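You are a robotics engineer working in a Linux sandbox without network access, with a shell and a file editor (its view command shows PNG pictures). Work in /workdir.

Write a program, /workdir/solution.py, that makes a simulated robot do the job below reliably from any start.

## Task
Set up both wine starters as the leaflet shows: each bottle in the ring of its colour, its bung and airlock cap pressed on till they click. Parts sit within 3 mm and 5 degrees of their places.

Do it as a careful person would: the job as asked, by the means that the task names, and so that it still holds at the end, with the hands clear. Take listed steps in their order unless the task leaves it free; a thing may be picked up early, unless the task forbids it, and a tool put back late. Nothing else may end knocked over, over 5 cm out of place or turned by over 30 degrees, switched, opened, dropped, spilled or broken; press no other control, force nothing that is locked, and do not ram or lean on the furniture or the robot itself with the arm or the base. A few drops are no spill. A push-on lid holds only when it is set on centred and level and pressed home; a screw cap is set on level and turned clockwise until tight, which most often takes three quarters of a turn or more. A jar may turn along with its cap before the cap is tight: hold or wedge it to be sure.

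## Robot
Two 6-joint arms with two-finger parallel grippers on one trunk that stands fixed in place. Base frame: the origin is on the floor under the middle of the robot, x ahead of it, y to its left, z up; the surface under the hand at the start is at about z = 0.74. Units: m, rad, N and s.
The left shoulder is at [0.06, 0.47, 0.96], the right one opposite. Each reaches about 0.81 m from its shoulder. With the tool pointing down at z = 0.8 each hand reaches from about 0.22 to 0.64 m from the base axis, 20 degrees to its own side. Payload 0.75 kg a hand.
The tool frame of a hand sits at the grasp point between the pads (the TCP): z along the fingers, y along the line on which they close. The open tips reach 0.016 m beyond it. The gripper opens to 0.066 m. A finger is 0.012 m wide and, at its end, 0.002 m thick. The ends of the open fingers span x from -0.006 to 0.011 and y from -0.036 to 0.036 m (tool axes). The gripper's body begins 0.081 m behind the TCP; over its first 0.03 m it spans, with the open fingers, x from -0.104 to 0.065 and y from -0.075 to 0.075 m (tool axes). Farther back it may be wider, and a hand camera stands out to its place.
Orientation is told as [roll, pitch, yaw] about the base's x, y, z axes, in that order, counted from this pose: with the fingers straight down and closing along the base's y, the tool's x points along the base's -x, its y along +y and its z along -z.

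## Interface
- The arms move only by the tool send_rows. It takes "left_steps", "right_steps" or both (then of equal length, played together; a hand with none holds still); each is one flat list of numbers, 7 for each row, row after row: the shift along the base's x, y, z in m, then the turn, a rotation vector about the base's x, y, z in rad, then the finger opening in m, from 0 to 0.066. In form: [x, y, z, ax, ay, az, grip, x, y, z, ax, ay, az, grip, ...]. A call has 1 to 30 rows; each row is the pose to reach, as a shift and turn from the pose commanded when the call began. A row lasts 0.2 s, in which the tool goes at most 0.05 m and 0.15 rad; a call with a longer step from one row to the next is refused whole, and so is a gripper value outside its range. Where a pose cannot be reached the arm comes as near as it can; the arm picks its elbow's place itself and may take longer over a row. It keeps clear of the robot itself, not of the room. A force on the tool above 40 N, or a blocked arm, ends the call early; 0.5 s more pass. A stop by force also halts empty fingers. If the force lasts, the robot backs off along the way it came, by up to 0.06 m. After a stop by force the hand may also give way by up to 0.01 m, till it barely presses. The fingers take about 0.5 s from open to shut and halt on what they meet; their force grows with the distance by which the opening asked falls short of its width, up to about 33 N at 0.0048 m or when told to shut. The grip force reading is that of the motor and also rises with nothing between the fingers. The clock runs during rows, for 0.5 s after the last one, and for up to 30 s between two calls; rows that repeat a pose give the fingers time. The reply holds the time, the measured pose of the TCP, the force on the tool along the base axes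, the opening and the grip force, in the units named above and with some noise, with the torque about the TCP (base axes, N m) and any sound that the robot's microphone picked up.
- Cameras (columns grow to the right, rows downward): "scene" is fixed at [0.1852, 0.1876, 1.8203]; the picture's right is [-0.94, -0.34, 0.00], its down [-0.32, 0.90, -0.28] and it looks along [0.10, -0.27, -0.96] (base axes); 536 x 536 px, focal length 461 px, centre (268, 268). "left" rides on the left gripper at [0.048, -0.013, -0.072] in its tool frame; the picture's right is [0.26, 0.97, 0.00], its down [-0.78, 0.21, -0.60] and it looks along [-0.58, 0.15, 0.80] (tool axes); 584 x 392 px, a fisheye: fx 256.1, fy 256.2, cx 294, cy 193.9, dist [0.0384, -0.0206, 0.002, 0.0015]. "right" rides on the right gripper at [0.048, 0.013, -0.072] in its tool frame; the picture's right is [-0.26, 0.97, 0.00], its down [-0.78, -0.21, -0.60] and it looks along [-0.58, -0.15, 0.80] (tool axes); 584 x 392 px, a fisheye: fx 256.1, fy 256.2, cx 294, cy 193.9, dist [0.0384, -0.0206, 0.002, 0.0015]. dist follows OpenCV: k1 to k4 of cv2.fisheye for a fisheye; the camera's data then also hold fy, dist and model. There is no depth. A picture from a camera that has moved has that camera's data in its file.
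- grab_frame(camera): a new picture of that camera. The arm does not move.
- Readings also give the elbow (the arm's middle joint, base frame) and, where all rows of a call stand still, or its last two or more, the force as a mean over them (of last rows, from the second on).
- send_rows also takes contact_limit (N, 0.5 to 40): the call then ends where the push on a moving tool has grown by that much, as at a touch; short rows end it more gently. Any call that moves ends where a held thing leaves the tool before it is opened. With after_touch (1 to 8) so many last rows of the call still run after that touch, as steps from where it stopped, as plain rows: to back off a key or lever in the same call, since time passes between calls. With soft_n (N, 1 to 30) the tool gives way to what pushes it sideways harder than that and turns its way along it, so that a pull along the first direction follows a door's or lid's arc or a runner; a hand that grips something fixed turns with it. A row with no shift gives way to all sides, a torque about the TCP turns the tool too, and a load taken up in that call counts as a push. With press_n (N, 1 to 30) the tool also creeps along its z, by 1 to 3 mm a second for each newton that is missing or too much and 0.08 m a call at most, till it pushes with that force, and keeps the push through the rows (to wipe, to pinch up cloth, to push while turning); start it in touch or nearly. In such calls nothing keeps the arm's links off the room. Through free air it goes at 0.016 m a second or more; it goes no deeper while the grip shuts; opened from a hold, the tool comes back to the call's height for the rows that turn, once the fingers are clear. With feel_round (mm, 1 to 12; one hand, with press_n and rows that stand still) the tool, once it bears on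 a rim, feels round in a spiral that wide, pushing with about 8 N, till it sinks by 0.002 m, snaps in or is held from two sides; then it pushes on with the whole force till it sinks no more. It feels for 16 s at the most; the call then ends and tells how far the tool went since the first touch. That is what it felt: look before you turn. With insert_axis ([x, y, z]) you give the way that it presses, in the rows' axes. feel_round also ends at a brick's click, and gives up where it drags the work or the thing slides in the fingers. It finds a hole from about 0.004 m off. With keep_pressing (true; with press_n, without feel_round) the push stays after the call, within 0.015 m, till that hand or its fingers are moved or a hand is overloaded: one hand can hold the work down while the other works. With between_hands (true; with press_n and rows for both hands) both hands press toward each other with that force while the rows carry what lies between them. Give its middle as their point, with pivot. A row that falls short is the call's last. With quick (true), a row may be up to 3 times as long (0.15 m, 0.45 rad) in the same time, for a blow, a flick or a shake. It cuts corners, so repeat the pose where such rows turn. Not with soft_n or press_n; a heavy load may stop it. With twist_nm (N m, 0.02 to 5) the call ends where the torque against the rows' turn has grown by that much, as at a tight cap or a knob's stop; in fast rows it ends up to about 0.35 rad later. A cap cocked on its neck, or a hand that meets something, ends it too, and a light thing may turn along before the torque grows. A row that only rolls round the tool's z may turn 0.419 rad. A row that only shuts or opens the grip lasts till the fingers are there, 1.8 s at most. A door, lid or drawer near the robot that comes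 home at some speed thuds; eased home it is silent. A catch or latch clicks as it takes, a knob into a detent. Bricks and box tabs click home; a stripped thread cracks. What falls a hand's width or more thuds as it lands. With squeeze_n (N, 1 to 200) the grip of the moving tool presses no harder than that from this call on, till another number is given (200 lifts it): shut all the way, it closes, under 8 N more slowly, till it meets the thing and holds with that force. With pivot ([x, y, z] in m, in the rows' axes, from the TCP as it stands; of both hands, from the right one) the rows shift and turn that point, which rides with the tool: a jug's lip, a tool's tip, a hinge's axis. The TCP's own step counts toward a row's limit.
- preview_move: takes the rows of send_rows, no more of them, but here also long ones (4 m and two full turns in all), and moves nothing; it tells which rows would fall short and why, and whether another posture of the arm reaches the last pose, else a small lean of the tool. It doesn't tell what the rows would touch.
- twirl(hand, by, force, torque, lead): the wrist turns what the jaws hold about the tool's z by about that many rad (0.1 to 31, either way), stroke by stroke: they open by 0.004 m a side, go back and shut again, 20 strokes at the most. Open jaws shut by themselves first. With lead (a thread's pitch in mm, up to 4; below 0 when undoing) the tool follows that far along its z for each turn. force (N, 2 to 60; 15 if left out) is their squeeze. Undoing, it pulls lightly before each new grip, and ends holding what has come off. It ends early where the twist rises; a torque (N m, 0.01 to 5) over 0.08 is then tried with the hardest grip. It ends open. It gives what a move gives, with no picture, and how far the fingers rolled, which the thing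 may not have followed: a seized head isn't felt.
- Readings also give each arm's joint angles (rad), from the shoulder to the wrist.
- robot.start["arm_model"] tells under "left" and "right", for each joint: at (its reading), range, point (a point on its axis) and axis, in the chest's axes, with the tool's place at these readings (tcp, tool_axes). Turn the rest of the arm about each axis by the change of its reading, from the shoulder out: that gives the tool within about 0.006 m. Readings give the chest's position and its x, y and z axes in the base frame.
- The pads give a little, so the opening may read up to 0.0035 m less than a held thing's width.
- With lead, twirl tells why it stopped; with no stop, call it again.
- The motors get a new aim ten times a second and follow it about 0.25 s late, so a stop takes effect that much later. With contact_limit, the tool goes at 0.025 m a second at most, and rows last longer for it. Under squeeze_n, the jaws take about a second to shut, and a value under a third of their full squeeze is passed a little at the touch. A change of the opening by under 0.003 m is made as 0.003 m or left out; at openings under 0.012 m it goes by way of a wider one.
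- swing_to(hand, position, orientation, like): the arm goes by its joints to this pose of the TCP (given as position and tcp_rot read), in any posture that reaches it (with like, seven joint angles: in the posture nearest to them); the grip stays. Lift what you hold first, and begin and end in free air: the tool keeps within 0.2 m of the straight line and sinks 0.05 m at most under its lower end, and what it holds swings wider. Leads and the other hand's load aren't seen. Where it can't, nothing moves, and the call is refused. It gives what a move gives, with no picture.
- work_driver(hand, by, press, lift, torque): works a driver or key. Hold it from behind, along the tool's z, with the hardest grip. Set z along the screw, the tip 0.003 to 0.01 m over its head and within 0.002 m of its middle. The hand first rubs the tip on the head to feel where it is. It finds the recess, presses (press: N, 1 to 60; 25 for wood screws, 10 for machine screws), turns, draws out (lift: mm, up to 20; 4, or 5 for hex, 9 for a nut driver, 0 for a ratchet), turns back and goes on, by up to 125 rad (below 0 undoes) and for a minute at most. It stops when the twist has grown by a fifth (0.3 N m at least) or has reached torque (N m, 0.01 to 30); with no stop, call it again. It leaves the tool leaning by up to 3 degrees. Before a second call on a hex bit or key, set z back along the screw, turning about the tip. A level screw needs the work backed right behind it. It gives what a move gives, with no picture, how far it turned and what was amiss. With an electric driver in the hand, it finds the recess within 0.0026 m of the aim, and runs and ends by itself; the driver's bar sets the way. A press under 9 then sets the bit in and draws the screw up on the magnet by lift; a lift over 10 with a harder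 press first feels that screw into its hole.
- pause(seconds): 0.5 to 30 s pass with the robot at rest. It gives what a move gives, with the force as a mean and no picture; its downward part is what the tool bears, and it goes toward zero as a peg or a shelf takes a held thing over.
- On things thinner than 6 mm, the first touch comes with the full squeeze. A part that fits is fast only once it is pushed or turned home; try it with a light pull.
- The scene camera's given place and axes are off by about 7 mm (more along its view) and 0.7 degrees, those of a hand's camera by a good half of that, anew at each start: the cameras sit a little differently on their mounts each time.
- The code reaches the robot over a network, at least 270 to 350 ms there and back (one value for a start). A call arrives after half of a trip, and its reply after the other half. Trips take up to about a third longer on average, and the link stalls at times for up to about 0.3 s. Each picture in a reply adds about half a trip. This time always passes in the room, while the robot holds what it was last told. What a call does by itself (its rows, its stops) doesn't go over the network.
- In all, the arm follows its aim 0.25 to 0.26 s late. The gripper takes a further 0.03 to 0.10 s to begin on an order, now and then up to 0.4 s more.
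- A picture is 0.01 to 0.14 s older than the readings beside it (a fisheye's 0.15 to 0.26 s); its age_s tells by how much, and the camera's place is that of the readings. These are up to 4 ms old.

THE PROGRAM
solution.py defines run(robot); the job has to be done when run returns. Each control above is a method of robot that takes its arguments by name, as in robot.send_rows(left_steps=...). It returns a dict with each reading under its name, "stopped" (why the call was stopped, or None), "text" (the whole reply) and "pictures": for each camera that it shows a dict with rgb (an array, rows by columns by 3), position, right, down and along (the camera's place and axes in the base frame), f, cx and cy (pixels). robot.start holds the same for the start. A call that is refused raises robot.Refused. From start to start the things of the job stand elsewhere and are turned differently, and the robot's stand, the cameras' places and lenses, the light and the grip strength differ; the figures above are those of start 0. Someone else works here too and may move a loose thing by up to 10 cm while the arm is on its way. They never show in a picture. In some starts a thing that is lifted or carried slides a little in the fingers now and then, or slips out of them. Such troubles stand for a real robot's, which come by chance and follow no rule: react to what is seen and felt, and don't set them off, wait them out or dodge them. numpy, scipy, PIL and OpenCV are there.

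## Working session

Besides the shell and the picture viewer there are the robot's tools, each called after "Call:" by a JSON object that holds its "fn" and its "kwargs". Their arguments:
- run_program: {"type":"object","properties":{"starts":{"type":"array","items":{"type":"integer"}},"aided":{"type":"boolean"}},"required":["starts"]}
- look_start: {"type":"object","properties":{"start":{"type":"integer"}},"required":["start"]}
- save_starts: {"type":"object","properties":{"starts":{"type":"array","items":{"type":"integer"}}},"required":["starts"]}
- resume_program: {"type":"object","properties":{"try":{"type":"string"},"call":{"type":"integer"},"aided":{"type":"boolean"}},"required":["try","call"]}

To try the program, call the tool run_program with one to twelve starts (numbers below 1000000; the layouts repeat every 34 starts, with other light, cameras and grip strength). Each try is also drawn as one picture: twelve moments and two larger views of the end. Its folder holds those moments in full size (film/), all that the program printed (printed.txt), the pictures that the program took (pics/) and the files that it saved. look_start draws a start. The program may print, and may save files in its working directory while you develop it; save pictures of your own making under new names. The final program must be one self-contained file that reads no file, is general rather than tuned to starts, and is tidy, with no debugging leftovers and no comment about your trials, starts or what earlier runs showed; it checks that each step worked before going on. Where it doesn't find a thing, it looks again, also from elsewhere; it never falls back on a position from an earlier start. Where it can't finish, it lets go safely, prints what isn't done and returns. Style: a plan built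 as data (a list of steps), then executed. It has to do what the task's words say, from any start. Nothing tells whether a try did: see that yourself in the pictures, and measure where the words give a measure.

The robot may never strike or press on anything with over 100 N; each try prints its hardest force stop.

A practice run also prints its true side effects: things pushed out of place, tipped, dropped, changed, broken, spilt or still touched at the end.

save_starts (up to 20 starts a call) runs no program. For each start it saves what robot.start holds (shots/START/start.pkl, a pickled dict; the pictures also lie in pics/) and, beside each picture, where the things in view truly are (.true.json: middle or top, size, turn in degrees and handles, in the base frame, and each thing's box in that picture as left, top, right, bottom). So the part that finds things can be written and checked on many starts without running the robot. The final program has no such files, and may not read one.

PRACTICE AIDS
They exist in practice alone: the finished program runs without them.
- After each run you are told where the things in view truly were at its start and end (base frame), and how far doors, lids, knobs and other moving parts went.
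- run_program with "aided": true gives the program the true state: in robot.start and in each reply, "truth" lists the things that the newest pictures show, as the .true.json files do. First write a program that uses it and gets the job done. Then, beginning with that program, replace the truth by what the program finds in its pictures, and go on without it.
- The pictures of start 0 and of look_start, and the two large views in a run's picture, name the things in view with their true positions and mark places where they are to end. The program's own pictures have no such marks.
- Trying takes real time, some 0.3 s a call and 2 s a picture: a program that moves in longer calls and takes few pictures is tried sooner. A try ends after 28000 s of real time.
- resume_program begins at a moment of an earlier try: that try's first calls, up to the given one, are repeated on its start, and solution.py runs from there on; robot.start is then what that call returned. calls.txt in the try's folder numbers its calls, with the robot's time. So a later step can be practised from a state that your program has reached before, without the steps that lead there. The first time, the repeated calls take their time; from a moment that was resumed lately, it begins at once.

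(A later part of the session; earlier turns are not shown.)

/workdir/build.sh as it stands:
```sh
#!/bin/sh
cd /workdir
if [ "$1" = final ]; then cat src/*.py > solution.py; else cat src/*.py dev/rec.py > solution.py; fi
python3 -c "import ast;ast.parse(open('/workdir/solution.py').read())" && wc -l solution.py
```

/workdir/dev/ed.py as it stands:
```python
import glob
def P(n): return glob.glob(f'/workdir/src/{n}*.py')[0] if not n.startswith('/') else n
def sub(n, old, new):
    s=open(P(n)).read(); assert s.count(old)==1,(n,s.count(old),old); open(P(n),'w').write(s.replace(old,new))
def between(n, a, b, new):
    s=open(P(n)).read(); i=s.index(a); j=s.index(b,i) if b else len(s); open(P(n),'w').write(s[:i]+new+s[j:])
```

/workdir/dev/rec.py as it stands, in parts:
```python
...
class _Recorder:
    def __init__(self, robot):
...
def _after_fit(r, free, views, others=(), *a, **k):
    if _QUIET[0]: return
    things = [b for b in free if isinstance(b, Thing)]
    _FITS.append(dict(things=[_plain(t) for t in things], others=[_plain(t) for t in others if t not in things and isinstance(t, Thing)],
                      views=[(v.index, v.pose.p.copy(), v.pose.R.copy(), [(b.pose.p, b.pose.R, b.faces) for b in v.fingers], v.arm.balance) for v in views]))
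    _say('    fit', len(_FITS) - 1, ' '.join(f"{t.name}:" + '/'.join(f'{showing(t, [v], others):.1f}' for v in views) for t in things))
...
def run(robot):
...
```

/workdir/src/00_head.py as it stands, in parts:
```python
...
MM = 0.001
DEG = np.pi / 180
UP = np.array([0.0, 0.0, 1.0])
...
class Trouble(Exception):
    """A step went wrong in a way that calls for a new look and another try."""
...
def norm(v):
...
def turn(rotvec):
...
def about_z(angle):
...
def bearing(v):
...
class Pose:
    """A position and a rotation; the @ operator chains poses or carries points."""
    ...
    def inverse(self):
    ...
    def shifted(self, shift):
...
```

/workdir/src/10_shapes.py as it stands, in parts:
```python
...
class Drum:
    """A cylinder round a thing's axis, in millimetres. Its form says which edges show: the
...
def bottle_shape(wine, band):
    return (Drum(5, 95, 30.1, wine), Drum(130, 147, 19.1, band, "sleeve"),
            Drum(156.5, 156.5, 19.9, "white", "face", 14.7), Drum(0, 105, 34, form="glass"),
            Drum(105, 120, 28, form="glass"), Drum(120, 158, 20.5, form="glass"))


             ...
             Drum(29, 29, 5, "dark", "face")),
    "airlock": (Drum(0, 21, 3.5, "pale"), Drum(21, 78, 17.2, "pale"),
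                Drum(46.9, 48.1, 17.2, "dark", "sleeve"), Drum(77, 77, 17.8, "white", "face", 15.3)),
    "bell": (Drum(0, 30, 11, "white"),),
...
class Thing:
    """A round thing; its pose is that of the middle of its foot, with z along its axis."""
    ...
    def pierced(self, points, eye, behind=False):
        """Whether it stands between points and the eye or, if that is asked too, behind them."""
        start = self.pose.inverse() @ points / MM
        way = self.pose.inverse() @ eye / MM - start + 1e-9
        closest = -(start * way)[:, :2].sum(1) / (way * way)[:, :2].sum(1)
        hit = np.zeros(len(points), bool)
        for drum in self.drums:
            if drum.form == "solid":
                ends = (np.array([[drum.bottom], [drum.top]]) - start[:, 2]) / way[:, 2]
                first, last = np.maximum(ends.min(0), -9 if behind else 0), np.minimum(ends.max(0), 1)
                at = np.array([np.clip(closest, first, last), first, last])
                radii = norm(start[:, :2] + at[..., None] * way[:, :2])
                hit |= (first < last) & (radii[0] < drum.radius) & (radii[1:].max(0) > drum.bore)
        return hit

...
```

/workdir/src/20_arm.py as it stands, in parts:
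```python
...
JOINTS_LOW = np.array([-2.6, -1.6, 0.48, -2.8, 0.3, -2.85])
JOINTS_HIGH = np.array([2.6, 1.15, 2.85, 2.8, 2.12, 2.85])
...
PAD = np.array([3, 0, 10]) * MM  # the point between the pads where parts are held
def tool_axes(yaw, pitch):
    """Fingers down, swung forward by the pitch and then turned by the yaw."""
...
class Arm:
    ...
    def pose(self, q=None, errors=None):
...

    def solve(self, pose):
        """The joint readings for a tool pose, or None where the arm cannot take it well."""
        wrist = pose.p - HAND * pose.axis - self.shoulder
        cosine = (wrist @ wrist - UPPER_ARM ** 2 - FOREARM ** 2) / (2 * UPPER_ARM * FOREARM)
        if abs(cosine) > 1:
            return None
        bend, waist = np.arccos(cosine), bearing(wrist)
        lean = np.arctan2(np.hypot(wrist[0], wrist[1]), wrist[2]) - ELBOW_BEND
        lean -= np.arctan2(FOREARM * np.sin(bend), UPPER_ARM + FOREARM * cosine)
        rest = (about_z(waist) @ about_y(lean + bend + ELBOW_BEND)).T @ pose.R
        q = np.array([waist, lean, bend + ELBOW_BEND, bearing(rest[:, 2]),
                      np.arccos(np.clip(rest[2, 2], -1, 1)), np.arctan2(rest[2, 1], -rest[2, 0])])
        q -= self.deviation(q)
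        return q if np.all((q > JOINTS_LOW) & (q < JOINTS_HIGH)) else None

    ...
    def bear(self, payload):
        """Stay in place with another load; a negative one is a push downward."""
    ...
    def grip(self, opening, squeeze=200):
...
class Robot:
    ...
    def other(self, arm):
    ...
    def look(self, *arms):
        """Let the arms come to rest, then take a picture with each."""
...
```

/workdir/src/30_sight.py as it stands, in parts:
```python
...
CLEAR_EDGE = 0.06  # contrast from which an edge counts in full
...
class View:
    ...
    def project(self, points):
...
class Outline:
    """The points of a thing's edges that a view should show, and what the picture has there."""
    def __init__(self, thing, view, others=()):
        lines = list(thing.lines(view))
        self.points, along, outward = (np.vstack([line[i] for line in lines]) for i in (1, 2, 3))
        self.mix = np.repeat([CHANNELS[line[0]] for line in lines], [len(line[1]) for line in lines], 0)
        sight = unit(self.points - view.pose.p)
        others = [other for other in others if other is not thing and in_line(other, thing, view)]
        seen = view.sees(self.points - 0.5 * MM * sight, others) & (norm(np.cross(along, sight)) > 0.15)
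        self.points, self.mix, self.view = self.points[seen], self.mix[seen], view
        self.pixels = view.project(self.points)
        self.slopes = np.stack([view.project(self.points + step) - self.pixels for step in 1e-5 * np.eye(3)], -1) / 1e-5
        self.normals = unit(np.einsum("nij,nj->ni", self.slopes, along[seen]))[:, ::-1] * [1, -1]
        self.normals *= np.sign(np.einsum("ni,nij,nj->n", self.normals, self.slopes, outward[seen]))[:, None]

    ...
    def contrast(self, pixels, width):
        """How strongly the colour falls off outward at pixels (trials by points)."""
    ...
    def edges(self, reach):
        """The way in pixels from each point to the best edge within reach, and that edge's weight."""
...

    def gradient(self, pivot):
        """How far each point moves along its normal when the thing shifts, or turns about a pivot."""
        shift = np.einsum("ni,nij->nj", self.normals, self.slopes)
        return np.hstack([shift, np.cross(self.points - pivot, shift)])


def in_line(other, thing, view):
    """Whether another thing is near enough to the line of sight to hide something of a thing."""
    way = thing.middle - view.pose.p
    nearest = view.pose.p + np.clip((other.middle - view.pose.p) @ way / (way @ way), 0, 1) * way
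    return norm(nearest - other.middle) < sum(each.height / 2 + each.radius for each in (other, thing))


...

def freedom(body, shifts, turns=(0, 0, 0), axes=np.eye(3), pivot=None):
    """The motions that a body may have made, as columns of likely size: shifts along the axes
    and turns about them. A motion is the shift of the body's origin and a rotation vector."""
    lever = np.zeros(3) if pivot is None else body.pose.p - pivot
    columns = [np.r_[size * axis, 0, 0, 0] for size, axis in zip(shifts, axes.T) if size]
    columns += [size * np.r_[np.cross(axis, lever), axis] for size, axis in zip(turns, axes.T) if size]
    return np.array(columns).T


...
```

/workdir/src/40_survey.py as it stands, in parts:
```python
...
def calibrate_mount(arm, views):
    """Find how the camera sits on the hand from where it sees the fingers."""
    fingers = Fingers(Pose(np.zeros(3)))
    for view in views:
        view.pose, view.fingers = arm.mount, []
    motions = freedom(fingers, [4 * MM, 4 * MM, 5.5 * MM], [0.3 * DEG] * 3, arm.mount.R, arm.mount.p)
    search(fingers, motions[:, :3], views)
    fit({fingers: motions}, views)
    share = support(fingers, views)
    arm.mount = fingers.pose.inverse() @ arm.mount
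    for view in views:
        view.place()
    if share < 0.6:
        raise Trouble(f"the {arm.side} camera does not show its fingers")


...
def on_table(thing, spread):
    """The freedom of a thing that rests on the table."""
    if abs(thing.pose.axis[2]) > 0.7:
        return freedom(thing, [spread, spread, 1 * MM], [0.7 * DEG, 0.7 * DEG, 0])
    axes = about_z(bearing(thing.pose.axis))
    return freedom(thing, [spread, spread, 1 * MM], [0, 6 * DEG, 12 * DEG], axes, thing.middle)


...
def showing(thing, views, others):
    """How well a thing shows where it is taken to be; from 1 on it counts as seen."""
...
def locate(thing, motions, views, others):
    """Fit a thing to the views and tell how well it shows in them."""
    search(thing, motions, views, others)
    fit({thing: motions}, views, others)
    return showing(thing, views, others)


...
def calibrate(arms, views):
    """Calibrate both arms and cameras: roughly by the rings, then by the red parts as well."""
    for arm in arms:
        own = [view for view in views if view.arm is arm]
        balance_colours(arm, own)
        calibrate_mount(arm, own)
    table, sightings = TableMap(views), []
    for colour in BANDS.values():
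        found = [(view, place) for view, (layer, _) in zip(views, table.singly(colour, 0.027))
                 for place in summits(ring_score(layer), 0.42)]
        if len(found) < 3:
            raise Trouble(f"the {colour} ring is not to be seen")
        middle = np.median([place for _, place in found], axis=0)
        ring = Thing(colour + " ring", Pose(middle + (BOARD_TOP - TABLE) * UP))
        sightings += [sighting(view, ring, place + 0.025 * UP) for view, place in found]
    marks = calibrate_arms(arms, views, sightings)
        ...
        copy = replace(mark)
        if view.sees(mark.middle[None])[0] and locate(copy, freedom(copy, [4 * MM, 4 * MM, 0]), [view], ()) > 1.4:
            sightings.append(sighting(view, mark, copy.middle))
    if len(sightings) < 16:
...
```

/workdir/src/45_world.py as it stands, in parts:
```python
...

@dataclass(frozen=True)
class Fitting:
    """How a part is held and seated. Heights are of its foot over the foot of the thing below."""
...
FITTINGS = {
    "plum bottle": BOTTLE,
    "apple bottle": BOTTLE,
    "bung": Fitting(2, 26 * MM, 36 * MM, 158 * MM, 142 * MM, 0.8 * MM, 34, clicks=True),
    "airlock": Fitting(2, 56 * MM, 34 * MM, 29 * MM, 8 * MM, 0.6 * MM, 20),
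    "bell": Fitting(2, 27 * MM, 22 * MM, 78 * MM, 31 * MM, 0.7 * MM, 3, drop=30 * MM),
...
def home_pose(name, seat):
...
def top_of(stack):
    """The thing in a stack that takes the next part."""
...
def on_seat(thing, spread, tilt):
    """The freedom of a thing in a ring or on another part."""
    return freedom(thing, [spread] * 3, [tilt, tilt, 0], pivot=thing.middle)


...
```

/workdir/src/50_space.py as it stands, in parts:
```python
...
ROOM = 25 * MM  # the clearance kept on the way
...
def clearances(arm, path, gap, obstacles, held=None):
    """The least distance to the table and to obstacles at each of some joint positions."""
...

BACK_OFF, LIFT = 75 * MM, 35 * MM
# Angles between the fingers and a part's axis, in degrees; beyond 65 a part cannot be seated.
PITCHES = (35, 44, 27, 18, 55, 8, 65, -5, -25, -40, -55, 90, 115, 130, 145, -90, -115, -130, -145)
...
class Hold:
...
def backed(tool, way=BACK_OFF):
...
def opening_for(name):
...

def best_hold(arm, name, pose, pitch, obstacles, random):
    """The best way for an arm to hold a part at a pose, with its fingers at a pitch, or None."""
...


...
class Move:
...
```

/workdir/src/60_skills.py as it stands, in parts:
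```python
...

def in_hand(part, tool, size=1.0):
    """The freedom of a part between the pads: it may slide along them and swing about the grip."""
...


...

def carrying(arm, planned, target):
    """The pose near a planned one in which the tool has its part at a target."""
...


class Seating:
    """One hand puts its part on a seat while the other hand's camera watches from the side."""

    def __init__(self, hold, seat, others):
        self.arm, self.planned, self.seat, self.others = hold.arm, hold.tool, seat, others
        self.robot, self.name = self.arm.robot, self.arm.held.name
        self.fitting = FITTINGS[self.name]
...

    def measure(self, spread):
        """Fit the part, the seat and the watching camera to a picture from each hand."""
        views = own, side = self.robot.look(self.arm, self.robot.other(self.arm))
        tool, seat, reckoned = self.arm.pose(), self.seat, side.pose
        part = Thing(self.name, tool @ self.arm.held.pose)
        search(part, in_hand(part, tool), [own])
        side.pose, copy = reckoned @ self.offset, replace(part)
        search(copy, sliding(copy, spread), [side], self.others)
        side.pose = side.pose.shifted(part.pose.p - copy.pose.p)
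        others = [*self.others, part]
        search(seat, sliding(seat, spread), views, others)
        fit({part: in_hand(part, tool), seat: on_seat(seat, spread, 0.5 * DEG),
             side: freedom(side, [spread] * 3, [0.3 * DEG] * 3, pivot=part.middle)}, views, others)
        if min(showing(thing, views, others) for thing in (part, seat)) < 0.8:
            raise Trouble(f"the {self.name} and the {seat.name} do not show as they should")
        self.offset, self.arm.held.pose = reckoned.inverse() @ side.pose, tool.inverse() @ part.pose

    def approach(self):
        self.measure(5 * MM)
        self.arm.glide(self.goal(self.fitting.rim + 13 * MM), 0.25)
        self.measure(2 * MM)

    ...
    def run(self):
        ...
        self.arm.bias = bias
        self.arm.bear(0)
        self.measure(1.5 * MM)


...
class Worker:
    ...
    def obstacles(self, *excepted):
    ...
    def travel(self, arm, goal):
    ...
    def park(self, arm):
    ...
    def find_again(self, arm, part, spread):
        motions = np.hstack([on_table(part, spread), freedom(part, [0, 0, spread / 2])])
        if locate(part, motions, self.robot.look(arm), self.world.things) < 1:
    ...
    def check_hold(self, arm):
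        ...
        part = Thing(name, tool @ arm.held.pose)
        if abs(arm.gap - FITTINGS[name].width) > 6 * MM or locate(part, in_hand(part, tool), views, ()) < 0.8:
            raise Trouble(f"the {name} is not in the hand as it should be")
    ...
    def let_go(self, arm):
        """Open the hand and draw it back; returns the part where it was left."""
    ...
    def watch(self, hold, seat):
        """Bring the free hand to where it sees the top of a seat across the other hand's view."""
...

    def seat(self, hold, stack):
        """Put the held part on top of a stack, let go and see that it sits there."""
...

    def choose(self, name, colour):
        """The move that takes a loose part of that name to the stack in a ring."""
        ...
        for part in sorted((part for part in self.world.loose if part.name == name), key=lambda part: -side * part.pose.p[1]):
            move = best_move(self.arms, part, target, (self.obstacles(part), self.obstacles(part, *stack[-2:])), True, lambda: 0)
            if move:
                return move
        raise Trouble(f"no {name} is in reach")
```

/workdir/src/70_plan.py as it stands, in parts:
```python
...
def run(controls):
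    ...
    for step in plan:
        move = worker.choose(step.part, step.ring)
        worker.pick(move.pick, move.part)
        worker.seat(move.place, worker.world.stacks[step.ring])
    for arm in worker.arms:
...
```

```bash
cd /workdir; grep -v ' fit ' runs/015_start1/trace.txt | sed -n '/PICK plum/,$p' | grep -v 'found\|before\|step miss' | cut -c1-170 | awk 'NR>0' | tail -n 150
```

```text
[54 96s] PICK plum bottle left cost 0.1 pitch 27 [423.5 266.9 738.9]
[68 132s]   hold pad-on-part h138.4 r0.3 tilt0.8 gap39.1
[71 137s]   hold pad-on-part h138.3 r0.2 tilt1.6 gap39.1
[71 137s]   seat
[73 145s]   watch
[74 150s]   approach
[77 152s]   measure [-1.  -2.  51.2] ang1.5 pad-on-part h138.1 r0.8 tilt1.4 gap39.1 seat tilt0.2 offset [1.2 0.7 1.4]
[81 156s]   measure [ 2.6 -4.  34.5] ang0.8 pad-on-part h138.2 r0.8 tilt0.7 gap39.1 seat tilt0.4 offset [2.8 0.8 3.2]
[81 156s]   enter
[82 159s]       step [ 1.3  0.8 25.6] ang0.3 load 4 fz -1 gap 39.1
[83 160s]       step [ 0.4 -0.1 24. ] ang0.3 load 4 fz -1 gap 39.1
[86 161s]   measure [ 0.1 -0.1 23.6] ang0.2 pad-on-part h138.2 r0.9 tilt0.9 gap39.1 seat tilt0.7 offset [2.4 0.7 3. ]
[87 164s]       step [-3.8  0.3 14. ] ang0.8 load 4 fz -5 gap 39.1
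[87 164s]   press
[88 165s]       step [ 1.4 -0.4 12.2] ang0.5 load 4 fz -4 gap 39.1
[89 166s]       step [ 1.4 -1.4  9.2] ang0.3 load 4 fz 0 gap 39.1
[90 167s]       step [1.  0.3 5.5] ang0.6 load 4 fz -1 gap 39.1
[91 169s]       step [-0.8 -0.3  0.5] ang0.9 load 4 fz -3 gap 39.1
[92 170s]       step [-0.5  0.1 -0. ] ang0.9 load 4 fz -2 gap 39.1
[93 171s]       step [-0.8  0.8 -0.9] ang1.0 load 1 fz -1 gap 39.1
[94 172s]       step [-1.8  2.  -2.1] ang1.3 load -2 fz -4 gap 39.1
[95 174s]       step [-1.9  2.1 -2.2] ang1.3 load -2 fz -6 gap 39.1
[99 176s]   measure [-2.4  2.  -1.8] ang0.9 pad-on-part h138.1 r0.8 tilt1.5 gap39.1 seat tilt0.9 offset [1.7 0.4 3. ]
[99 176s]   let_go
[106 191s]   choose
[106 191s] PICK apple bottle left cost 0.3 pitch 44 [503.5 402.5 739.6]
[121 214s]   hold pad-on-part h138.0 r1.0 tilt0.7 gap38.0
[124 218s]   hold pad-on-part h138.0 r1.1 tilt1.2 gap38.0
[124 218s]   seat
[128 235s]   watch
[129 241s]   approach
[132 243s]   measure [ 4.8  3.2 52.1] ang0.5 pad-on-part h138.6 r0.5 tilt0.4 gap38.0 seat tilt0.5 offset [1.  1.  1.1]
[136 248s]   measure [-1.2 -1.5 30.5] ang0.5 pad-on-part h138.5 r0.3 tilt0.4 gap38.0 seat tilt0.9 offset [1.4 1.3 1.8]
[136 248s]   enter
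[137 250s]       step [ 0.5  1.2 23.5] ang0.9 load 4 fz -5 gap 38.0
[140 251s]   measure [ 2.   1.4 22.3] ang0.8 pad-on-part h138.1 r0.9 tilt0.4 gap38.0 seat tilt1.1 offset [2.4 1.2 1.4]
[141 254s]       step [-0.7 -0.2 21.8] ang1.0 load 4 fz -5 gap 38.0
[142 255s]       step [ 2.5 -0.3 19.3] ang0.6 load 4 fz -1 gap 38.0
[143 256s]       step [-2.  -0.7 13.6] ang1.3 load 4 fz -4 gap 38.0
[143 256s]   press
[144 258s]       step [ 1.8  1.1 10.7] ang1.2 load 4 fz -5 gap 38.0
[145 259s]       step [ 4.   0.2 11.1] ang0.8 load 4 fz 0 gap 38.0
[146 260s]       step [ 4.5 -0.  10.8] ang0.6 load 1 fz 4 gap 38.0
[147 262s]       step [-0.8  6.2 -2.8] ang2.4 load -2 fz 3 gap 38.0
[148 263s]       step [ 1.1  2.7 -2.7] ang1.8 load -2 fz 0 gap 38.0
[152 265s]   measure [-0.1  1.2 -2.4] ang2.1 pad-on-part h137.6 r1.2 tilt1.1 gap38.0 seat tilt1.2 offset [2.7 1.1 3.5]
[152 265s]   let_go
[159 281s]   choose
[159 281s] PICK bung left cost 0.3 pitch 35 [331.3 205.4 741.2]
[174 306s]   hold pad-on-part h26.8 r0.7 tilt1.4 gap35.5
[177 311s]   hold pad-on-part h26.8 r0.9 tilt1.7 gap35.5
[177 311s]   seat
[180 325s]   watch
[181 331s]   approach
[184 332s]   measure [ -2.3  -1.7 193. ] ang0.9 pad-on-part h26.7 r0.2 tilt1.0 gap35.5 seat tilt0.2 offset [-0.8  0.1  4.7]
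[188 337s]   measure [ -0.3   0.3 167.7] ang0.9 pad-on-part h26.1 r1.0 tilt1.2 gap37.2 seat tilt0.3 offset [0.3 0.4 4.2]
[188 337s]   enter
[189 339s]       step [  0.4   0.8 163.4] ang1.1 load 0 fz 0 gap 37.2
[192 340s]   measure [  0.4   0.8 163.4] ang0.8 pad-on-part h26.3 r0.6 tilt1.1 gap37.2 seat tilt0.3 offset [-0.1  0.5  3.4]
[193 343s]       step [ -1.6  -1.8 163.1] ang0.8 load 0 fz 2 gap 37.2
[194 344s]       step [  1.3   0.5 161.9] ang0.6 load 0 fz 4 gap 37.2
[195 345s]       step [  0.1   0.2 161.3] ang0.8 load 0 fz 1 gap 37.2
[196 347s]       step [ -0.9  -0.4 156.1] ang1.0 load 0 fz 1 gap 37.2
[197 348s]       step [  0.1   0.6 155.1] ang1.1 load 0 fz 3 gap 37.2
[198 349s]       step [  0.6   0.3 153.9] ang0.9 load 0 fz 4 gap 37.2
[198 349s]   press
[200 352s]       step [  0.7   0.3 152.9] ang0.9 load 0 fz 4 gap 36.5
[201 353s]       step [  1.1  -0.4 153. ] ang0.7 load 0 fz 6 gap 36.5
[202 354s]       step [  0.9   0.2 148.3] ang0.9 load -3 fz 10 gap 36.5
[203 356s]       step [  1.6  -0.9 147.9] ang0.5 load -3 fz 11 gap 36.5
[204 357s]       step [  1.2  -0.3 146.9] ang0.6 load -6 fz 15 gap 36.5
[205 358s]       step [  1.5  -0.7 146.4] ang0.4 load -6 fz 17 gap 36.5
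[206 359s]    !! {'heard': 'snap'}
[206 359s]       step [  1.    0.  142.8] ang0.9 load -9 fz 18 gap 36.5
[210 362s]   measure [ -0.3   0.3 143. ] ang1.4 pad-on-part h26.3 r0.6 tilt2.2 gap36.5 seat tilt0.8 offset [-0.2  0.6  2.4]
[210 362s]   let_go
[217 377s]   choose
[217 377s] PICK bung left cost 0.3 pitch 44 [439.9 168.6 738.3]
[231 400s]   hold pad-on-part h26.0 r1.6 tilt1.4 gap35.9
[234 405s]   hold pad-on-part h26.1 r1.6 tilt1.7 gap35.9
[234 405s]   seat
[237 418s]   watch
[238 423s]   approach
[241 424s]   measure [ -6.3   2.4 195.4] ang0.3 pad-on-part h25.7 r0.3 tilt0.3 gap35.9 seat tilt0.0 offset [-0.8  0.9  5.7]
[245 429s]   measure [  0.8   0.2 175.3] ang0.3 pad-on-part h25.7 r0.3 tilt0.3 gap35.9 seat tilt0.0 offset [-0.7  1.5  5.2]
[245 429s]   enter
[246 432s]       step [ -1.    1.6 159.4] ang1.0 load 0 fz -2 gap 37.2
[247 433s]       step [  0.5  -0.3 161.3] ang0.2 load 0 fz -1 gap 37.8
[250 434s]   measure [  0.6  -0.  161.7] ang1.2 pad-on-part h25.5 r0.6 tilt1.2 gap37.8 seat tilt0.1 offset [0.  0.9 4.8]
[251 437s]       step [ -0.2  -1.2 160.4] ang1.0 load 0 fz 2 gap 37.8
[252 438s]       step [  0.2   0.3 153.9] ang1.7 load 0 fz -2 gap 37.8
[252 438s]   press
[254 441s]       step [  1.   -0.9 154. ] ang1.3 load 0 fz 6 gap 37.4
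[255 442s]       step [  0.3  -0.  152.3] ang1.7 load -3 fz 9 gap 37.4
[256 443s]       step [  0.3  -0.1 149. ] ang1.8 load -3 fz 4 gap 37.4
[257 444s]       step [  0.8  -0.6 148.8] ang1.8 load -3 fz 7 gap 37.4
[258 446s]       step [  1.4  -0.9 148.1] ang1.5 load -6 fz 14 gap 37.2
[259 447s]       step [  0.7  -0.2 147.2] ang1.7 load -9 fz 18 gap 37.2
[260 448s]       step [  0.9  -0.2 145.5] ang1.5 load -12 fz 17 gap 37.4
[261 450s]    !! {'heard': 'snap'}
[261 450s]       step [  0.8  -0.3 143. ] ang1.6 load -12 fz 20 gap 37.4
[265 452s]   measure [ -0.3   0.2 142.5] ang3.1 pad-on-part h25.0 r1.6 tilt3.3 gap37.2 seat tilt0.2 offset [1.6 1.9 5.8]
[265 452s]   let_go
[272 467s]   choose
[272 467s] PICK airlock right cost 0.3 pitch 44 [ 403.5 -281.8  738.7]
[289 501s]   hold pad-on-part h55.5 r1.0 tilt3.0 gap34.4
[292 505s]   hold pad-on-part h55.4 r1.4 tilt3.5 gap34.4
[292 505s]   seat
[296 522s]   watch
[297 527s]   approach
[300 528s]   measure [ 1.3  0.8 60. ] ang2.0 pad-on-part h55.8 r0.6 tilt2.3 gap34.4 seat tilt0.7 offset [ 3.9 -1.6 -8.1]
[304 533s]   measure [-0.   1.7 45.9] ang0.9 pad-on-part h55.8 r0.5 tilt1.0 gap34.4 seat tilt0.7 offset [ 3.6 -1.8 -4.7]
[304 533s]   enter
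[305 535s]       step [-0.6 -0.  34.9] ang0.4 load 0 fz 2 gap 34.4
[308 536s]   measure [-0.4 -0.  34.1] ang0.7 pad-on-part h55.9 r0.6 tilt1.4 gap34.4 seat tilt0.7 offset [ 4.1 -1.4 -6.2]
[309 539s]       step [ 0.6 -0.4 31.4] ang0.6 load 0 fz -2 gap 34.4
[310 540s]       step [-0.3 -0.7 30.8] ang0.8 load 0 fz -3 gap 34.4
[311 542s]       step [ 0.3 -0.  32.1] ang0.5 load 0 fz -5 gap 34.4
[312 543s]       step [-0.4 -0.5 27.5] ang0.8 load 0 fz -2 gap 34.4
[313 544s]       step [ 0.2  0.  28.1] ang0.6 load 0 fz 2 gap 34.4
[314 545s]       step [-0.4 -0.3 23.1] ang0.8 load 0 fz -1 gap 34.4
[314 545s]   press
[316 548s]       step [-0.5 -0.5 19.1] ang1.2 load 0 fz -3 gap 33.8
[317 549s]       step [ 0.3  0.6 17.5] ang1.0 load 0 fz 4 gap 33.8
[318 550s]       step [ 0.1  0.1 13.1] ang1.1 load 0 fz 1 gap 33.8
[319 552s]       step [ 0.2 -0.   8.8] ang1.3 load 0 fz 2 gap 33.8
[320 553s]       step [-0.8 -0.6  8.3] ang1.6 load 0 fz -3 gap 33.8
[321 554s]       step [0.1 0.4 8.2] ang1.4 load -3 fz 2 gap 33.8
[322 555s]       step [0.  0.3 7.7] ang1.4 load -6 fz 6 gap 33.8
[323 557s]       step [-0.3  0.1  7.7] ang1.5 load -9 fz 8 gap 33.8
[324 558s]       step [-0.5  0.2  7.4] ang1.5 load -12 fz 10 gap 33.8
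[325 559s]       step [-0.8 -0.1  7.1] ang1.6 load -15 fz 13 gap 33.8
[326 560s]       step [-1.3 -0.5  7.1] ang1.6 load -18 fz 12 gap 33.8
[330 563s] TROUBLE in measure : the airlock and the bung do not show as they should
[330 563s] end; cpu 28
```

```bash
cd /workdir/dev; grep ' fit ' ../runs/015_start1/trace.txt | tail -n 10; python3 fv.py 015_start1 38 40 41 43 44 44p 41p 2>&1 | tail -3
```

```text
[265 452s]     fit 35 bung:1.1/1.0 apple bottle:1.9/2.3
[278 485s]     fit 36 airlock:1.5
[281 489s]     fit 37 airlock:1.4
[284 494s]     fit 38 airlock:1.3
[289 501s]     fit 39 airlock:1.4
[292 505s]     fit 40 airlock:1.3
[300 528s]     fit 41 airlock:1.7/1.0 bung:0.9/1.0
[304 533s]     fit 42 airlock:1.6/1.1 bung:1.0/1.1
[308 536s]     fit 43 airlock:1.7/1.4 bung:1.0/1.0
[330 563s]     fit 44 airlock:1.9/1.3 bung:0.3/0.3
```

View /workdir/v/m.png

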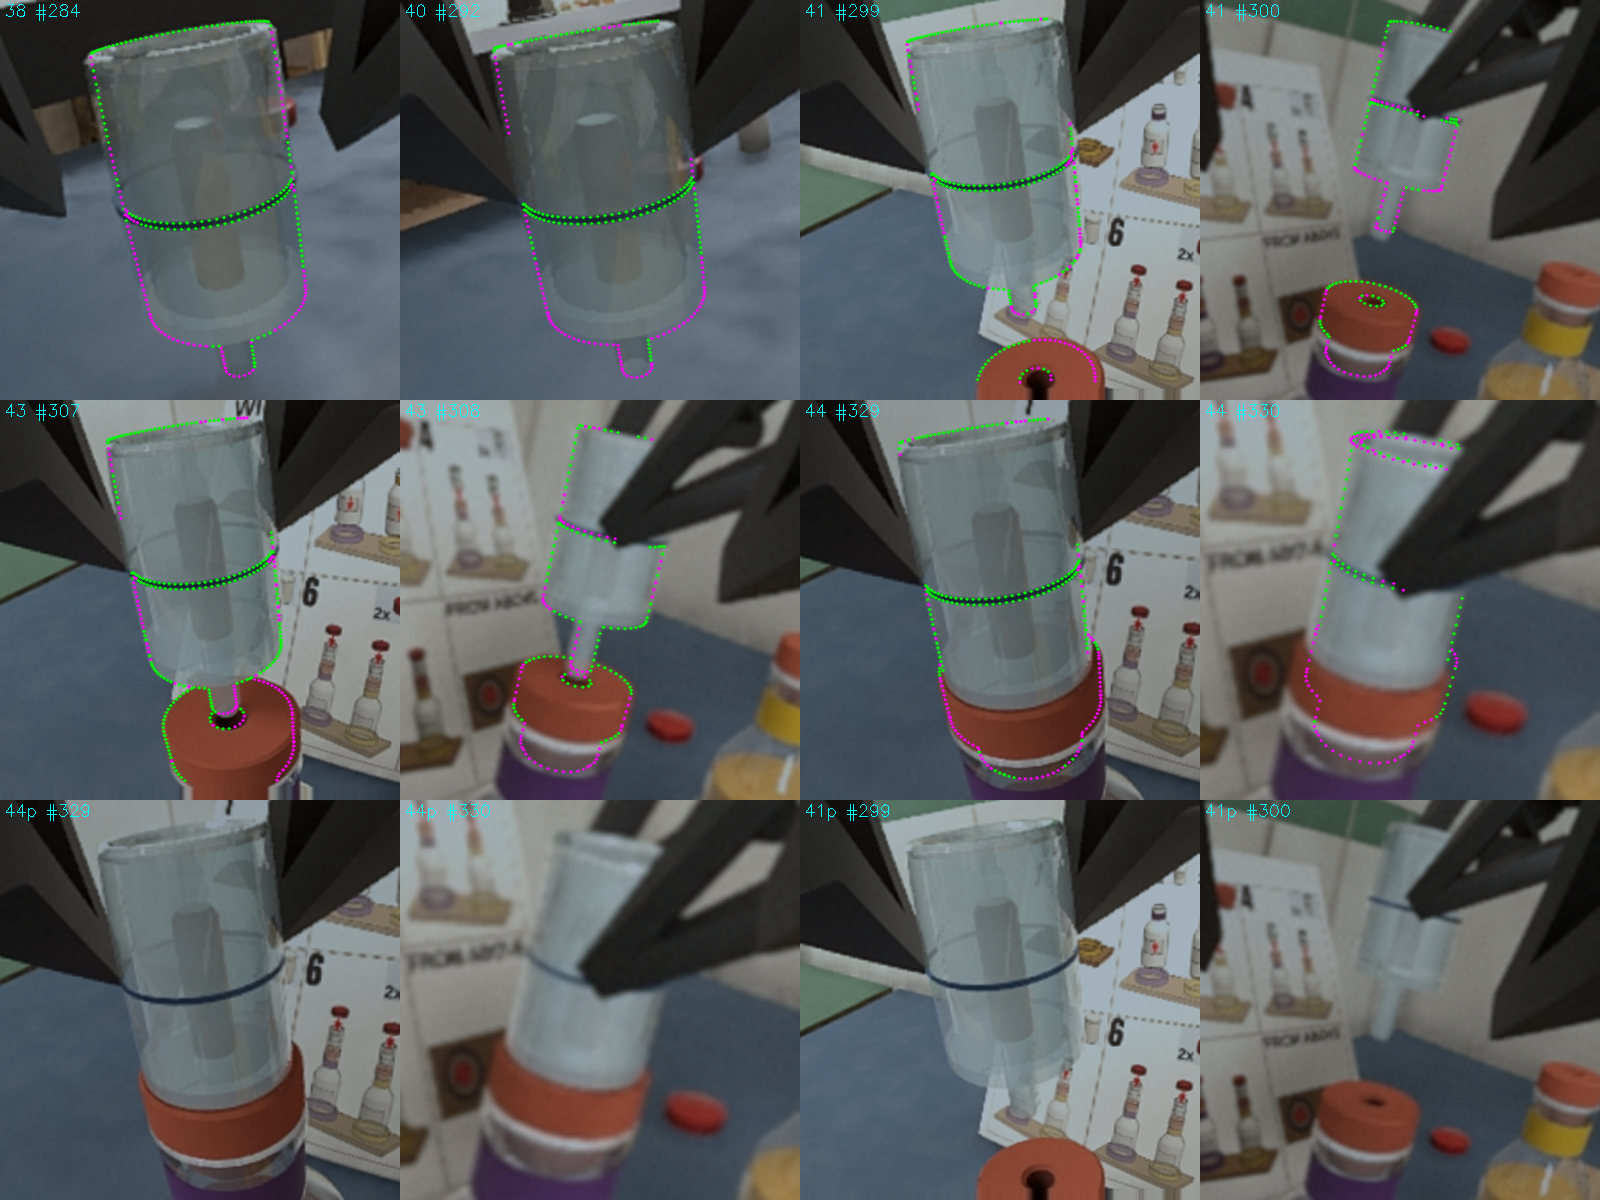

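```bash
cd /workdir/dev; python3 - <<'EOF'
from ed import *
# shapes
sub('10','''            if drum.form == "solid":
                ends''','''            if drum.form == "solid" or (drum.form == "glass" and not behind):
                ends''')
sub('10','Drum(120, 158, 20.5, form="glass"))','Drum(120, 156, 20.5, form="glass"))')
sub('10','''"airlock": (Drum(0, 21, 3.5, "pale"), Drum(21, 78, 17.2, "pale"),
                Drum(46.9, 48.1, 17.2, "dark", "sleeve"), Drum(77, 77, 17.8, "white", "face", 15.3)),''','''"airlock": (Drum(0, 23, 3.5, "pale"), Drum(23, 78, 17.2, "pale"),
                Drum(46.9, 48.1, 17.2, "dark", "sleeve"), Drum(77, 77, 17.8, "white", "face", 15.3)),''')
# sight
between('30','    def gradient(self, pivot):','def in_line','''    def gradient(self):
        """How far each point moves along its normal for each of the six numbers of a motion."""
        shift = np.einsum("ni,nij->nj", self.normals, self.slopes)
        return np.hstack([shift, np.cross(self.points, shift)])


def outlines(things, views, others):
    every = (Outline(thing, view, others) for thing, view in itertools.product(things, views))
    return [outline for outline in every if len(outline) > 5]


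''')
sub('30','self.points, self.mix, self.view = self.points[seen], self.mix[seen], view','self.points, self.mix, self.thing, self.view = self.points[seen], self.mix[seen], thing, view')
between('30','def freedom(',None,'''def freedom(shifts, turns=(0, 0, 0), pivot=(0, 0, 0), axes=np.eye(3)):
    """Possible motions as columns of likely size: shifts along the axes and turns about them.
    A motion is a shift and a small turn, which takes a point p to p + shift + turn x p."""
    columns = [np.r_[size * axis, 0, 0, 0] for size, axis in zip(shifts, axes.T) if size]
    columns += [size * np.r_[np.cross(pivot, axis), axis] for size, axis in zip(turns, axes.T) if size]
    return np.array(columns).T


def move(bodies, motion):
    for body in bodies:
        body.pose = Pose(body.pose.p + motion[:3] + np.cross(motion[3:], body.pose.p), turn(motion[3:]) @ body.pose.R)


def search(things, motions, views, others=()):
    """The motion that brings things near their places in the pictures, by ever finer random trials."""
    random, best = np.random.default_rng(0), np.zeros(motions.shape[1])
    shown = outlines(things, views, others)
    for size, width, count in ((1.3, 2.5, 900), (0.4, 2.0, 300), (0.15, 1.5, 150)):
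        trials = best + size * random.standard_normal((count, len(best))) * (np.arange(count) > 0)[:, None]
        shifts, turns = np.split((trials @ motions.T)[:, None], 2, axis=2)
        score = -0.5 * (trials ** 2).sum(1)
        for outline in shown:
            pixels = outline.view.project(outline.points + shifts + np.cross(turns, outline.points))
            score += np.tanh(outline.contrast(pixels, width) / (2.5 * CLEAR_EDGE)).sum(1)
        best = trials[score.argmax()]
    return motions @ best


def fit(free, views, others=(), reaches=(4, 3, 2, 1.5, 1.5)):
    """Move groups of things or views, each within its freedom, till the outlines lie on edges."""
    things = dict.fromkeys(body for group, _ in free for body in group if body not in views)
    counts = np.cumsum([motions.shape[1] for _, motions in free])
    state = np.zeros(counts[-1])
    for reach in reaches:
        stiffness, pull = np.eye(len(state)), -state
        for outline in outlines(things, views, others):
            ways, weights = outline.edges(reach)
            weights = weights / (1 + (2.5 * ways / reach) ** 2) / 0.8 ** 2
            slopes = outline.gradient() @ np.hstack(
                [motions * ((outline.thing in group) - (outline.view in group)) for group, motions in free])
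            # Blur lets a whole outline grow or shrink a little, which says nothing of its place.
            weighted = slopes.T * weights
            weighted -= np.outer(weighted.sum(1), weights) / (weights.sum() + 1 / 0.35 ** 2)
            stiffness, pull = stiffness + weighted @ slopes, pull + weighted @ ways
        step = np.linalg.solve(stiffness, pull)
        state += step
        for (group, motions), share in zip(free, np.split(step, counts)):
            move(group, motions @ share)


def support(thing, views, others=()):
    """The share of a thing's outline that lies on edges; little where little of it is in view."""
    found = [outline.edges(1.5) for outline in outlines([thing], views, others)]
    count = sum(len(ways) for ways, _ in found)
    return sum(weights @ (np.abs(ways) < 1.1) for ways, weights in found) / max(count, 24)


''')
sub('40','''    motions = freedom(fingers, [4 * MM, 4 * MM, 5.5 * MM], [0.3 * DEG] * 3, arm.mount.R, arm.mount.p)
    search(fingers, motions[:, :3], views)
    fit({fingers: motions}, views)''','''    motions = freedom([4 * MM, 4 * MM, 5.5 * MM], [0.3 * DEG] * 3, arm.mount.p, arm.mount.R)
    move([fingers], search([fingers], motions[:, :3], views))
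    fit([([fingers], motions)], views)''')
sub('40','''freedom(thing, [spread, spread, 1 * MM], [0.7 * DEG, 0.7 * DEG, 0])
    axes = about_z(bearing(thing.pose.axis))
    return freedom(thing, [spread, spread, 1 * MM], [0, 6 * DEG, 12 * DEG], axes, thing.middle)''','''freedom([spread, spread, 1 * MM], [0.7 * DEG, 0.7 * DEG, 0], thing.pose.p)
    return freedom([spread, spread, 1 * MM], [0, 6 * DEG, 12 * DEG], thing.middle, about_z(bearing(thing.pose.axis)))''')
sub('40','''    search(thing, motions, views, others)
    fit({thing: motions}, views, others)''','''    move([thing], search([thing], motions, views, others))
    fit([([thing], motions)], views, others)''')
sub('40','freedom(copy, [4 * MM, 4 * MM, 0])','freedom([4 * MM, 4 * MM, 0])')
sub('45','return freedom(thing, [spread] * 3, [tilt, tilt, 0], pivot=thing.middle)','return freedom([spread] * 3, [tilt, tilt, 0], thing.middle)')
sub('45','29 * MM, 8 * MM, 0.6 * MM, 20)','29 * MM, 6 * MM, 0.6 * MM, 9, pitch=30)')
# holds by grasp
sub('50','BACK_OFF, LIFT = 75 * MM, 35 * MM','BACK_OFF, LIFT = 75 * MM, 45 * MM')
between('50','def best_hold(','@dataclass\nclass Move','''def grasp_for(name, pitch):
    """The pose of the tool in the frame of a part that it holds with its fingers at a pitch."""
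    axes = tool_axes(0, pitch * DEG)
    return Pose(FITTINGS[name].grip * UP - axes @ PAD, axes)


def best_hold(arm, name, pose, grasp, obstacles, random, margin=0.06):
    """The best way round its axis for an arm to have a part at a pose in a grasp, or None."""
    if norm(pose.p - arm.shoulder) > 0.86:
        return None
    options = []
    for spin in np.arange(0, 360, 10) * DEG:
        tool = pose @ Pose(np.zeros(3), about_z(spin)) @ grasp
        if tool.R[2, 2] < -0.35 and abs(tool.R[2, 1]) < 0.25:
            ends = (tool, tool.shifted(LIFT * UP), backed(tool), backed(tool, BACK_OFF / 2))
            path = list(itertools.takewhile(lambda q: q is not None, (arm.solve(end, margin) for end in ends)))
            if len(path) == len(ends):
                options.append((max(map(strain, path)) + 4 * abs(tool.R[2, 1]) + random(), tool, path))
    best = None
    for cost, tool, path in sorted(options, key=lambda option: option[0]):
        if best and cost > best.cost:
            break
        clear = clearances(arm, path, opening_for(name), obstacles).min()
        cost += 5 * max(1 - clear / ROOM, 0) ** 2
        if clear > 5 * MM and (not best or cost < best.cost):
            best = Hold(cost, arm, tool)
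    return best


def best_move(arms, part, target, obstacles, seated, random):
    """The cheapest pair of holds that takes a part to a target pose in one grip, or None."""
    best, least = None, np.inf
    costs = sorted((min(abs(pitch - FITTINGS[part.name].pitch) / 22, 3), pitch) for pitch in PITCHES)
    for (cost, pitch), arm in itertools.product(costs, arms):
        if cost < least - 0.7 and not (seated and abs(pitch) > 65):
            grasp = grasp_for(part.name, pitch)
            pick = best_hold(arm, part.name, part.pose, grasp, obstacles[0], random)
            place = pick and best_hold(arm, part.name, target, grasp, obstacles[1], random)
            if place and cost + pick.cost + place.cost < least:
                best, least = (pick, place), cost + pick.cost + place.cost
    return best and Move(least, part, target, *best)


''')
sub('20','def solve(self, pose):','def solve(self, pose, margin=0.0):')
sub('20','(q > JOINTS_LOW) & (q < JOINTS_HIGH)','(q > JOINTS_LOW + margin) & (q < JOINTS_HIGH - margin)')
between('60','def in_hand(','def carrying','''def in_hand(tool):
    """The freedom of a part between the pads: it may slide along them and swing about the grip."""
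    return freedom([2.5 * MM, 0.7 * MM, 2.5 * MM], [1 * DEG, 4 * DEG, 1 * DEG], tool @ PAD, tool.R)


''')
sub('60','''    def __init__(self, hold, seat, others):
        self.arm, self.planned, self.seat, self.others = hold.arm, hold.tool, seat, others
''','''    def __init__(self, hold, stack, others):
        self.arm, self.planned, self.seat, self.others = hold.arm, hold.tool, top_of(stack), others
        self.column = stack[1:] or stack[:1]  # the things that stand as one under the part
''')
between('60','    def measure(self, spread):','    def approach','''    def measure(self, spread):
        """Fit the part, the column and the watching camera to a picture from each hand."""
        views = own, side = self.robot.look(self.arm, self.robot.other(self.arm))
        tool, seat, reckoned, shifts = self.arm.pose(), self.seat, side.pose, freedom([spread] * 3)
        side.pose = reckoned @ self.offset
        part = Thing(self.name, tool @ self.arm.held.pose)
        others = [*self.others, part]
        move([part], search([part], in_hand(tool), [own]))
        anchors = [part]
        if sum(map(len, outlines(self.column, [own], others))) > 60:
            move(self.column, search(self.column, shifts, [own], others))
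            anchors += self.column
        move([side], -search(anchors, shifts, [side], others))
        move(self.column, search(self.column, shifts, views, others))
        fit([([part], in_hand(tool)), (self.column, on_seat(seat, spread, 0.4 * DEG)),
             ([side], freedom([spread] * 3, [0.3 * DEG] * 3, part.middle))], views, others)
        if min(showing(thing, views, others) for thing in (part, seat)) < 0.6:
            raise Trouble(f"the {self.name} and the {seat.name} do not show as they should")
        self.offset, self.arm.held.pose = reckoned.inverse() @ side.pose, tool.inverse() @ part.pose

''')
sub('60','freedom(part, [0, 0, spread / 2])','freedom([0, 0, spread / 2])')
sub('60','locate(part, in_hand(part, tool), views, ())','locate(part, in_hand(tool), views, ())')
between('60','    def seat(self, hold, stack):','    def choose','''    def seat(self, arm, stack):
        """Put the held part on top of a stack, let go and see that it sits there."""
        name, seat = arm.held.name, top_of(stack)
        target = home_pose(name, seat).shifted(FITTINGS[name].drop * UP)
        hold = best_hold(arm, name, target, arm.held.pose.inverse(), self.obstacles(*stack[-2:]), lambda: 0, 0.03)
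        if hold is None:
            raise Trouble(f"the {name} cannot be seated as it is held")
        self.travel(arm, arm.solve(hold.tool.shifted(LIFT * UP)))
        self.watch(hold, seat)
        seating = Seating(hold, stack, self.world.things)
        seating.run()
        part = self.let_go(arm)
        views = self.robot.look(arm, self.robot.other(arm))
        views[1].pose = views[1].pose @ seating.offset
        part.pose = home_pose(name, seat)
        stack.append(part)
        fit([([part], on_seat(part, 1.5 * MM, 2 * DEG)), (seating.column, on_seat(seat, 1.5 * MM, 0.4 * DEG)),
             (views[:1], freedom([2 * MM] * 3, [0.3 * DEG] * 3, part.middle))], views, self.world.things)
        part.pose = home_pose(name, seat)
        self.park(self.robot.other(arm))

''')
sub('60','''        self.arm.bear(0)
        self.measure(1.5 * MM)
''','''        self.arm.bear(0)
''')
sub('70','worker.seat(move.place,','worker.seat(move.pick.arm,')
sub('70','''        move = worker.choose(step.part, step.ring)
        worker.pick(move.pick, move.part)
        worker.seat(move.pick.arm,''','''        choice = worker.choose(step.part, step.ring)
        worker.pick(choice.pick, choice.part)
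        worker.seat(choice.pick.arm,''')
sub('60','''            move = best_move(''','''            choice = best_move(''')
sub('60','''            if move:
                return move''','''            if choice:
                return choice''')
sub('/workdir/dev/rec.py',"things = [b for b in free if isinstance(b, Thing)]","things = list(dict.fromkeys(b for g, _ in free for b in g if isinstance(b, Thing)))")
EOF
../build.sh; (timeout 500 python3 x7.py 012_start25 012_start3 013_start0 013_start6 013_start7 > o1.txt 2>&1 & timeout 500 python3 x7.py 013_start8 013_start20 013_start23 013_start29 013_start31 > o2.txt 2>&1; wait); cat o1.txt o2.txt
```

```text
1603 solution.py
012_start25 12 4 purp:5/0.88 yell:5/0.95 plum:7/0.48 appl:3/0.66 bung:6/0.89 bung:5/0.87 airl:5/0.73 airl:6/0.68 bell:5/0.98 bell:4/0.93 cap:3/0.96 cap:5/0.85 3.4 8.9
012_start3 12 4 purp:5/0.81 yell:6/0.88 plum:5/0.54 appl:5/0.69 bung:6/0.94 bung:5/0.92 airl:6/0.66 airl:5/0.66 bell:4/0.92 bell:5/0.88 cap:3/1.00 cap:5/0.88 3.4 8.9
013_start0 12 4 purp:4/0.87 yell:4/0.86 plum:7/0.55 appl:5/0.67 bung:7/0.98 bung:3/0.94 airl:4/0.75 airl:6/0.73/z-0.02 bell:5/0.96 bell:4/0.88 cap:5/0.93 cap:6/0.84 3.2 9.8
013_start6 12 4 purp:8/0.88 yell:5/0.83 plum:8/0.50 appl:7/0.61 bung:6/0.94 bung:6/0.88 airl:7/0.69 airl:10/0.63 bell:5/0.85 bell:4/0.81 cap:7/0.98 cap:3/0.88 3.2 8.7
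013_start7 12 4 purp:5/0.93 yell:3/0.88 plum:5/0.56 appl:4/0.69 bung:5/0.97 bung:4/0.93 airl:4/0.75 airl:3/0.72 bell:3/0.88 bell:4/0.83 cap:4/0.91 cap:4/0.79 3.2 8.5
013_start8 12 4 purp:5/0.85 yell:5/0.89 plum:5/0.44 appl:6/0.71 bung:6/0.95 bung:5/0.88 airl:6/0.78 airl:6/0.73 bell:5/0.96 bell:5/0.94 cap:5/0.96 cap:6/0.94 3.6 9.3
013_start20 12 4 purp:2/0.91 yell:3/0.87 plum:4/0.45 appl:3/0.60 bung:2/0.98 bung:2/0.93 airl:2/0.79 airl:3/0.78 bell:2/0.80 bell:2/0.86 cap:3/0.99 cap:3/0.93 3.4 10.5
013_start23 12 4 purp:7/0.94 yell:9/0.96 plum:10/0.56 appl:6/0.69 bung:6/0.97 bung:9/0.96 airl:6/0.73 airl:7/0.71 bell:9/0.98 bell:6/0.93 cap:5/0.99 cap:4/0.94 3.2 8.4
013_start29 12 4 purp:4/0.89 yell:4/0.86 plum:5/0.51 appl:6/0.63 bung:4/0.95 bung:3/0.92 airl:4/0.78 airl:6/0.73 bell:3/0.87 bell:6/0.86 cap:5/0.95 cap:5/0.94 3.1 8.6
013_start31 12 4 purp:6/0.92 yell:6/0.89 plum:6/0.54 appl:5/0.67 bung:5/1.00 bung:6/0.97 airl:7/0.81 airl:6/0.81 bell:6/0.93 bell:6/0.83 cap:7/0.98 cap:7/0.97 3.3 8.7
```

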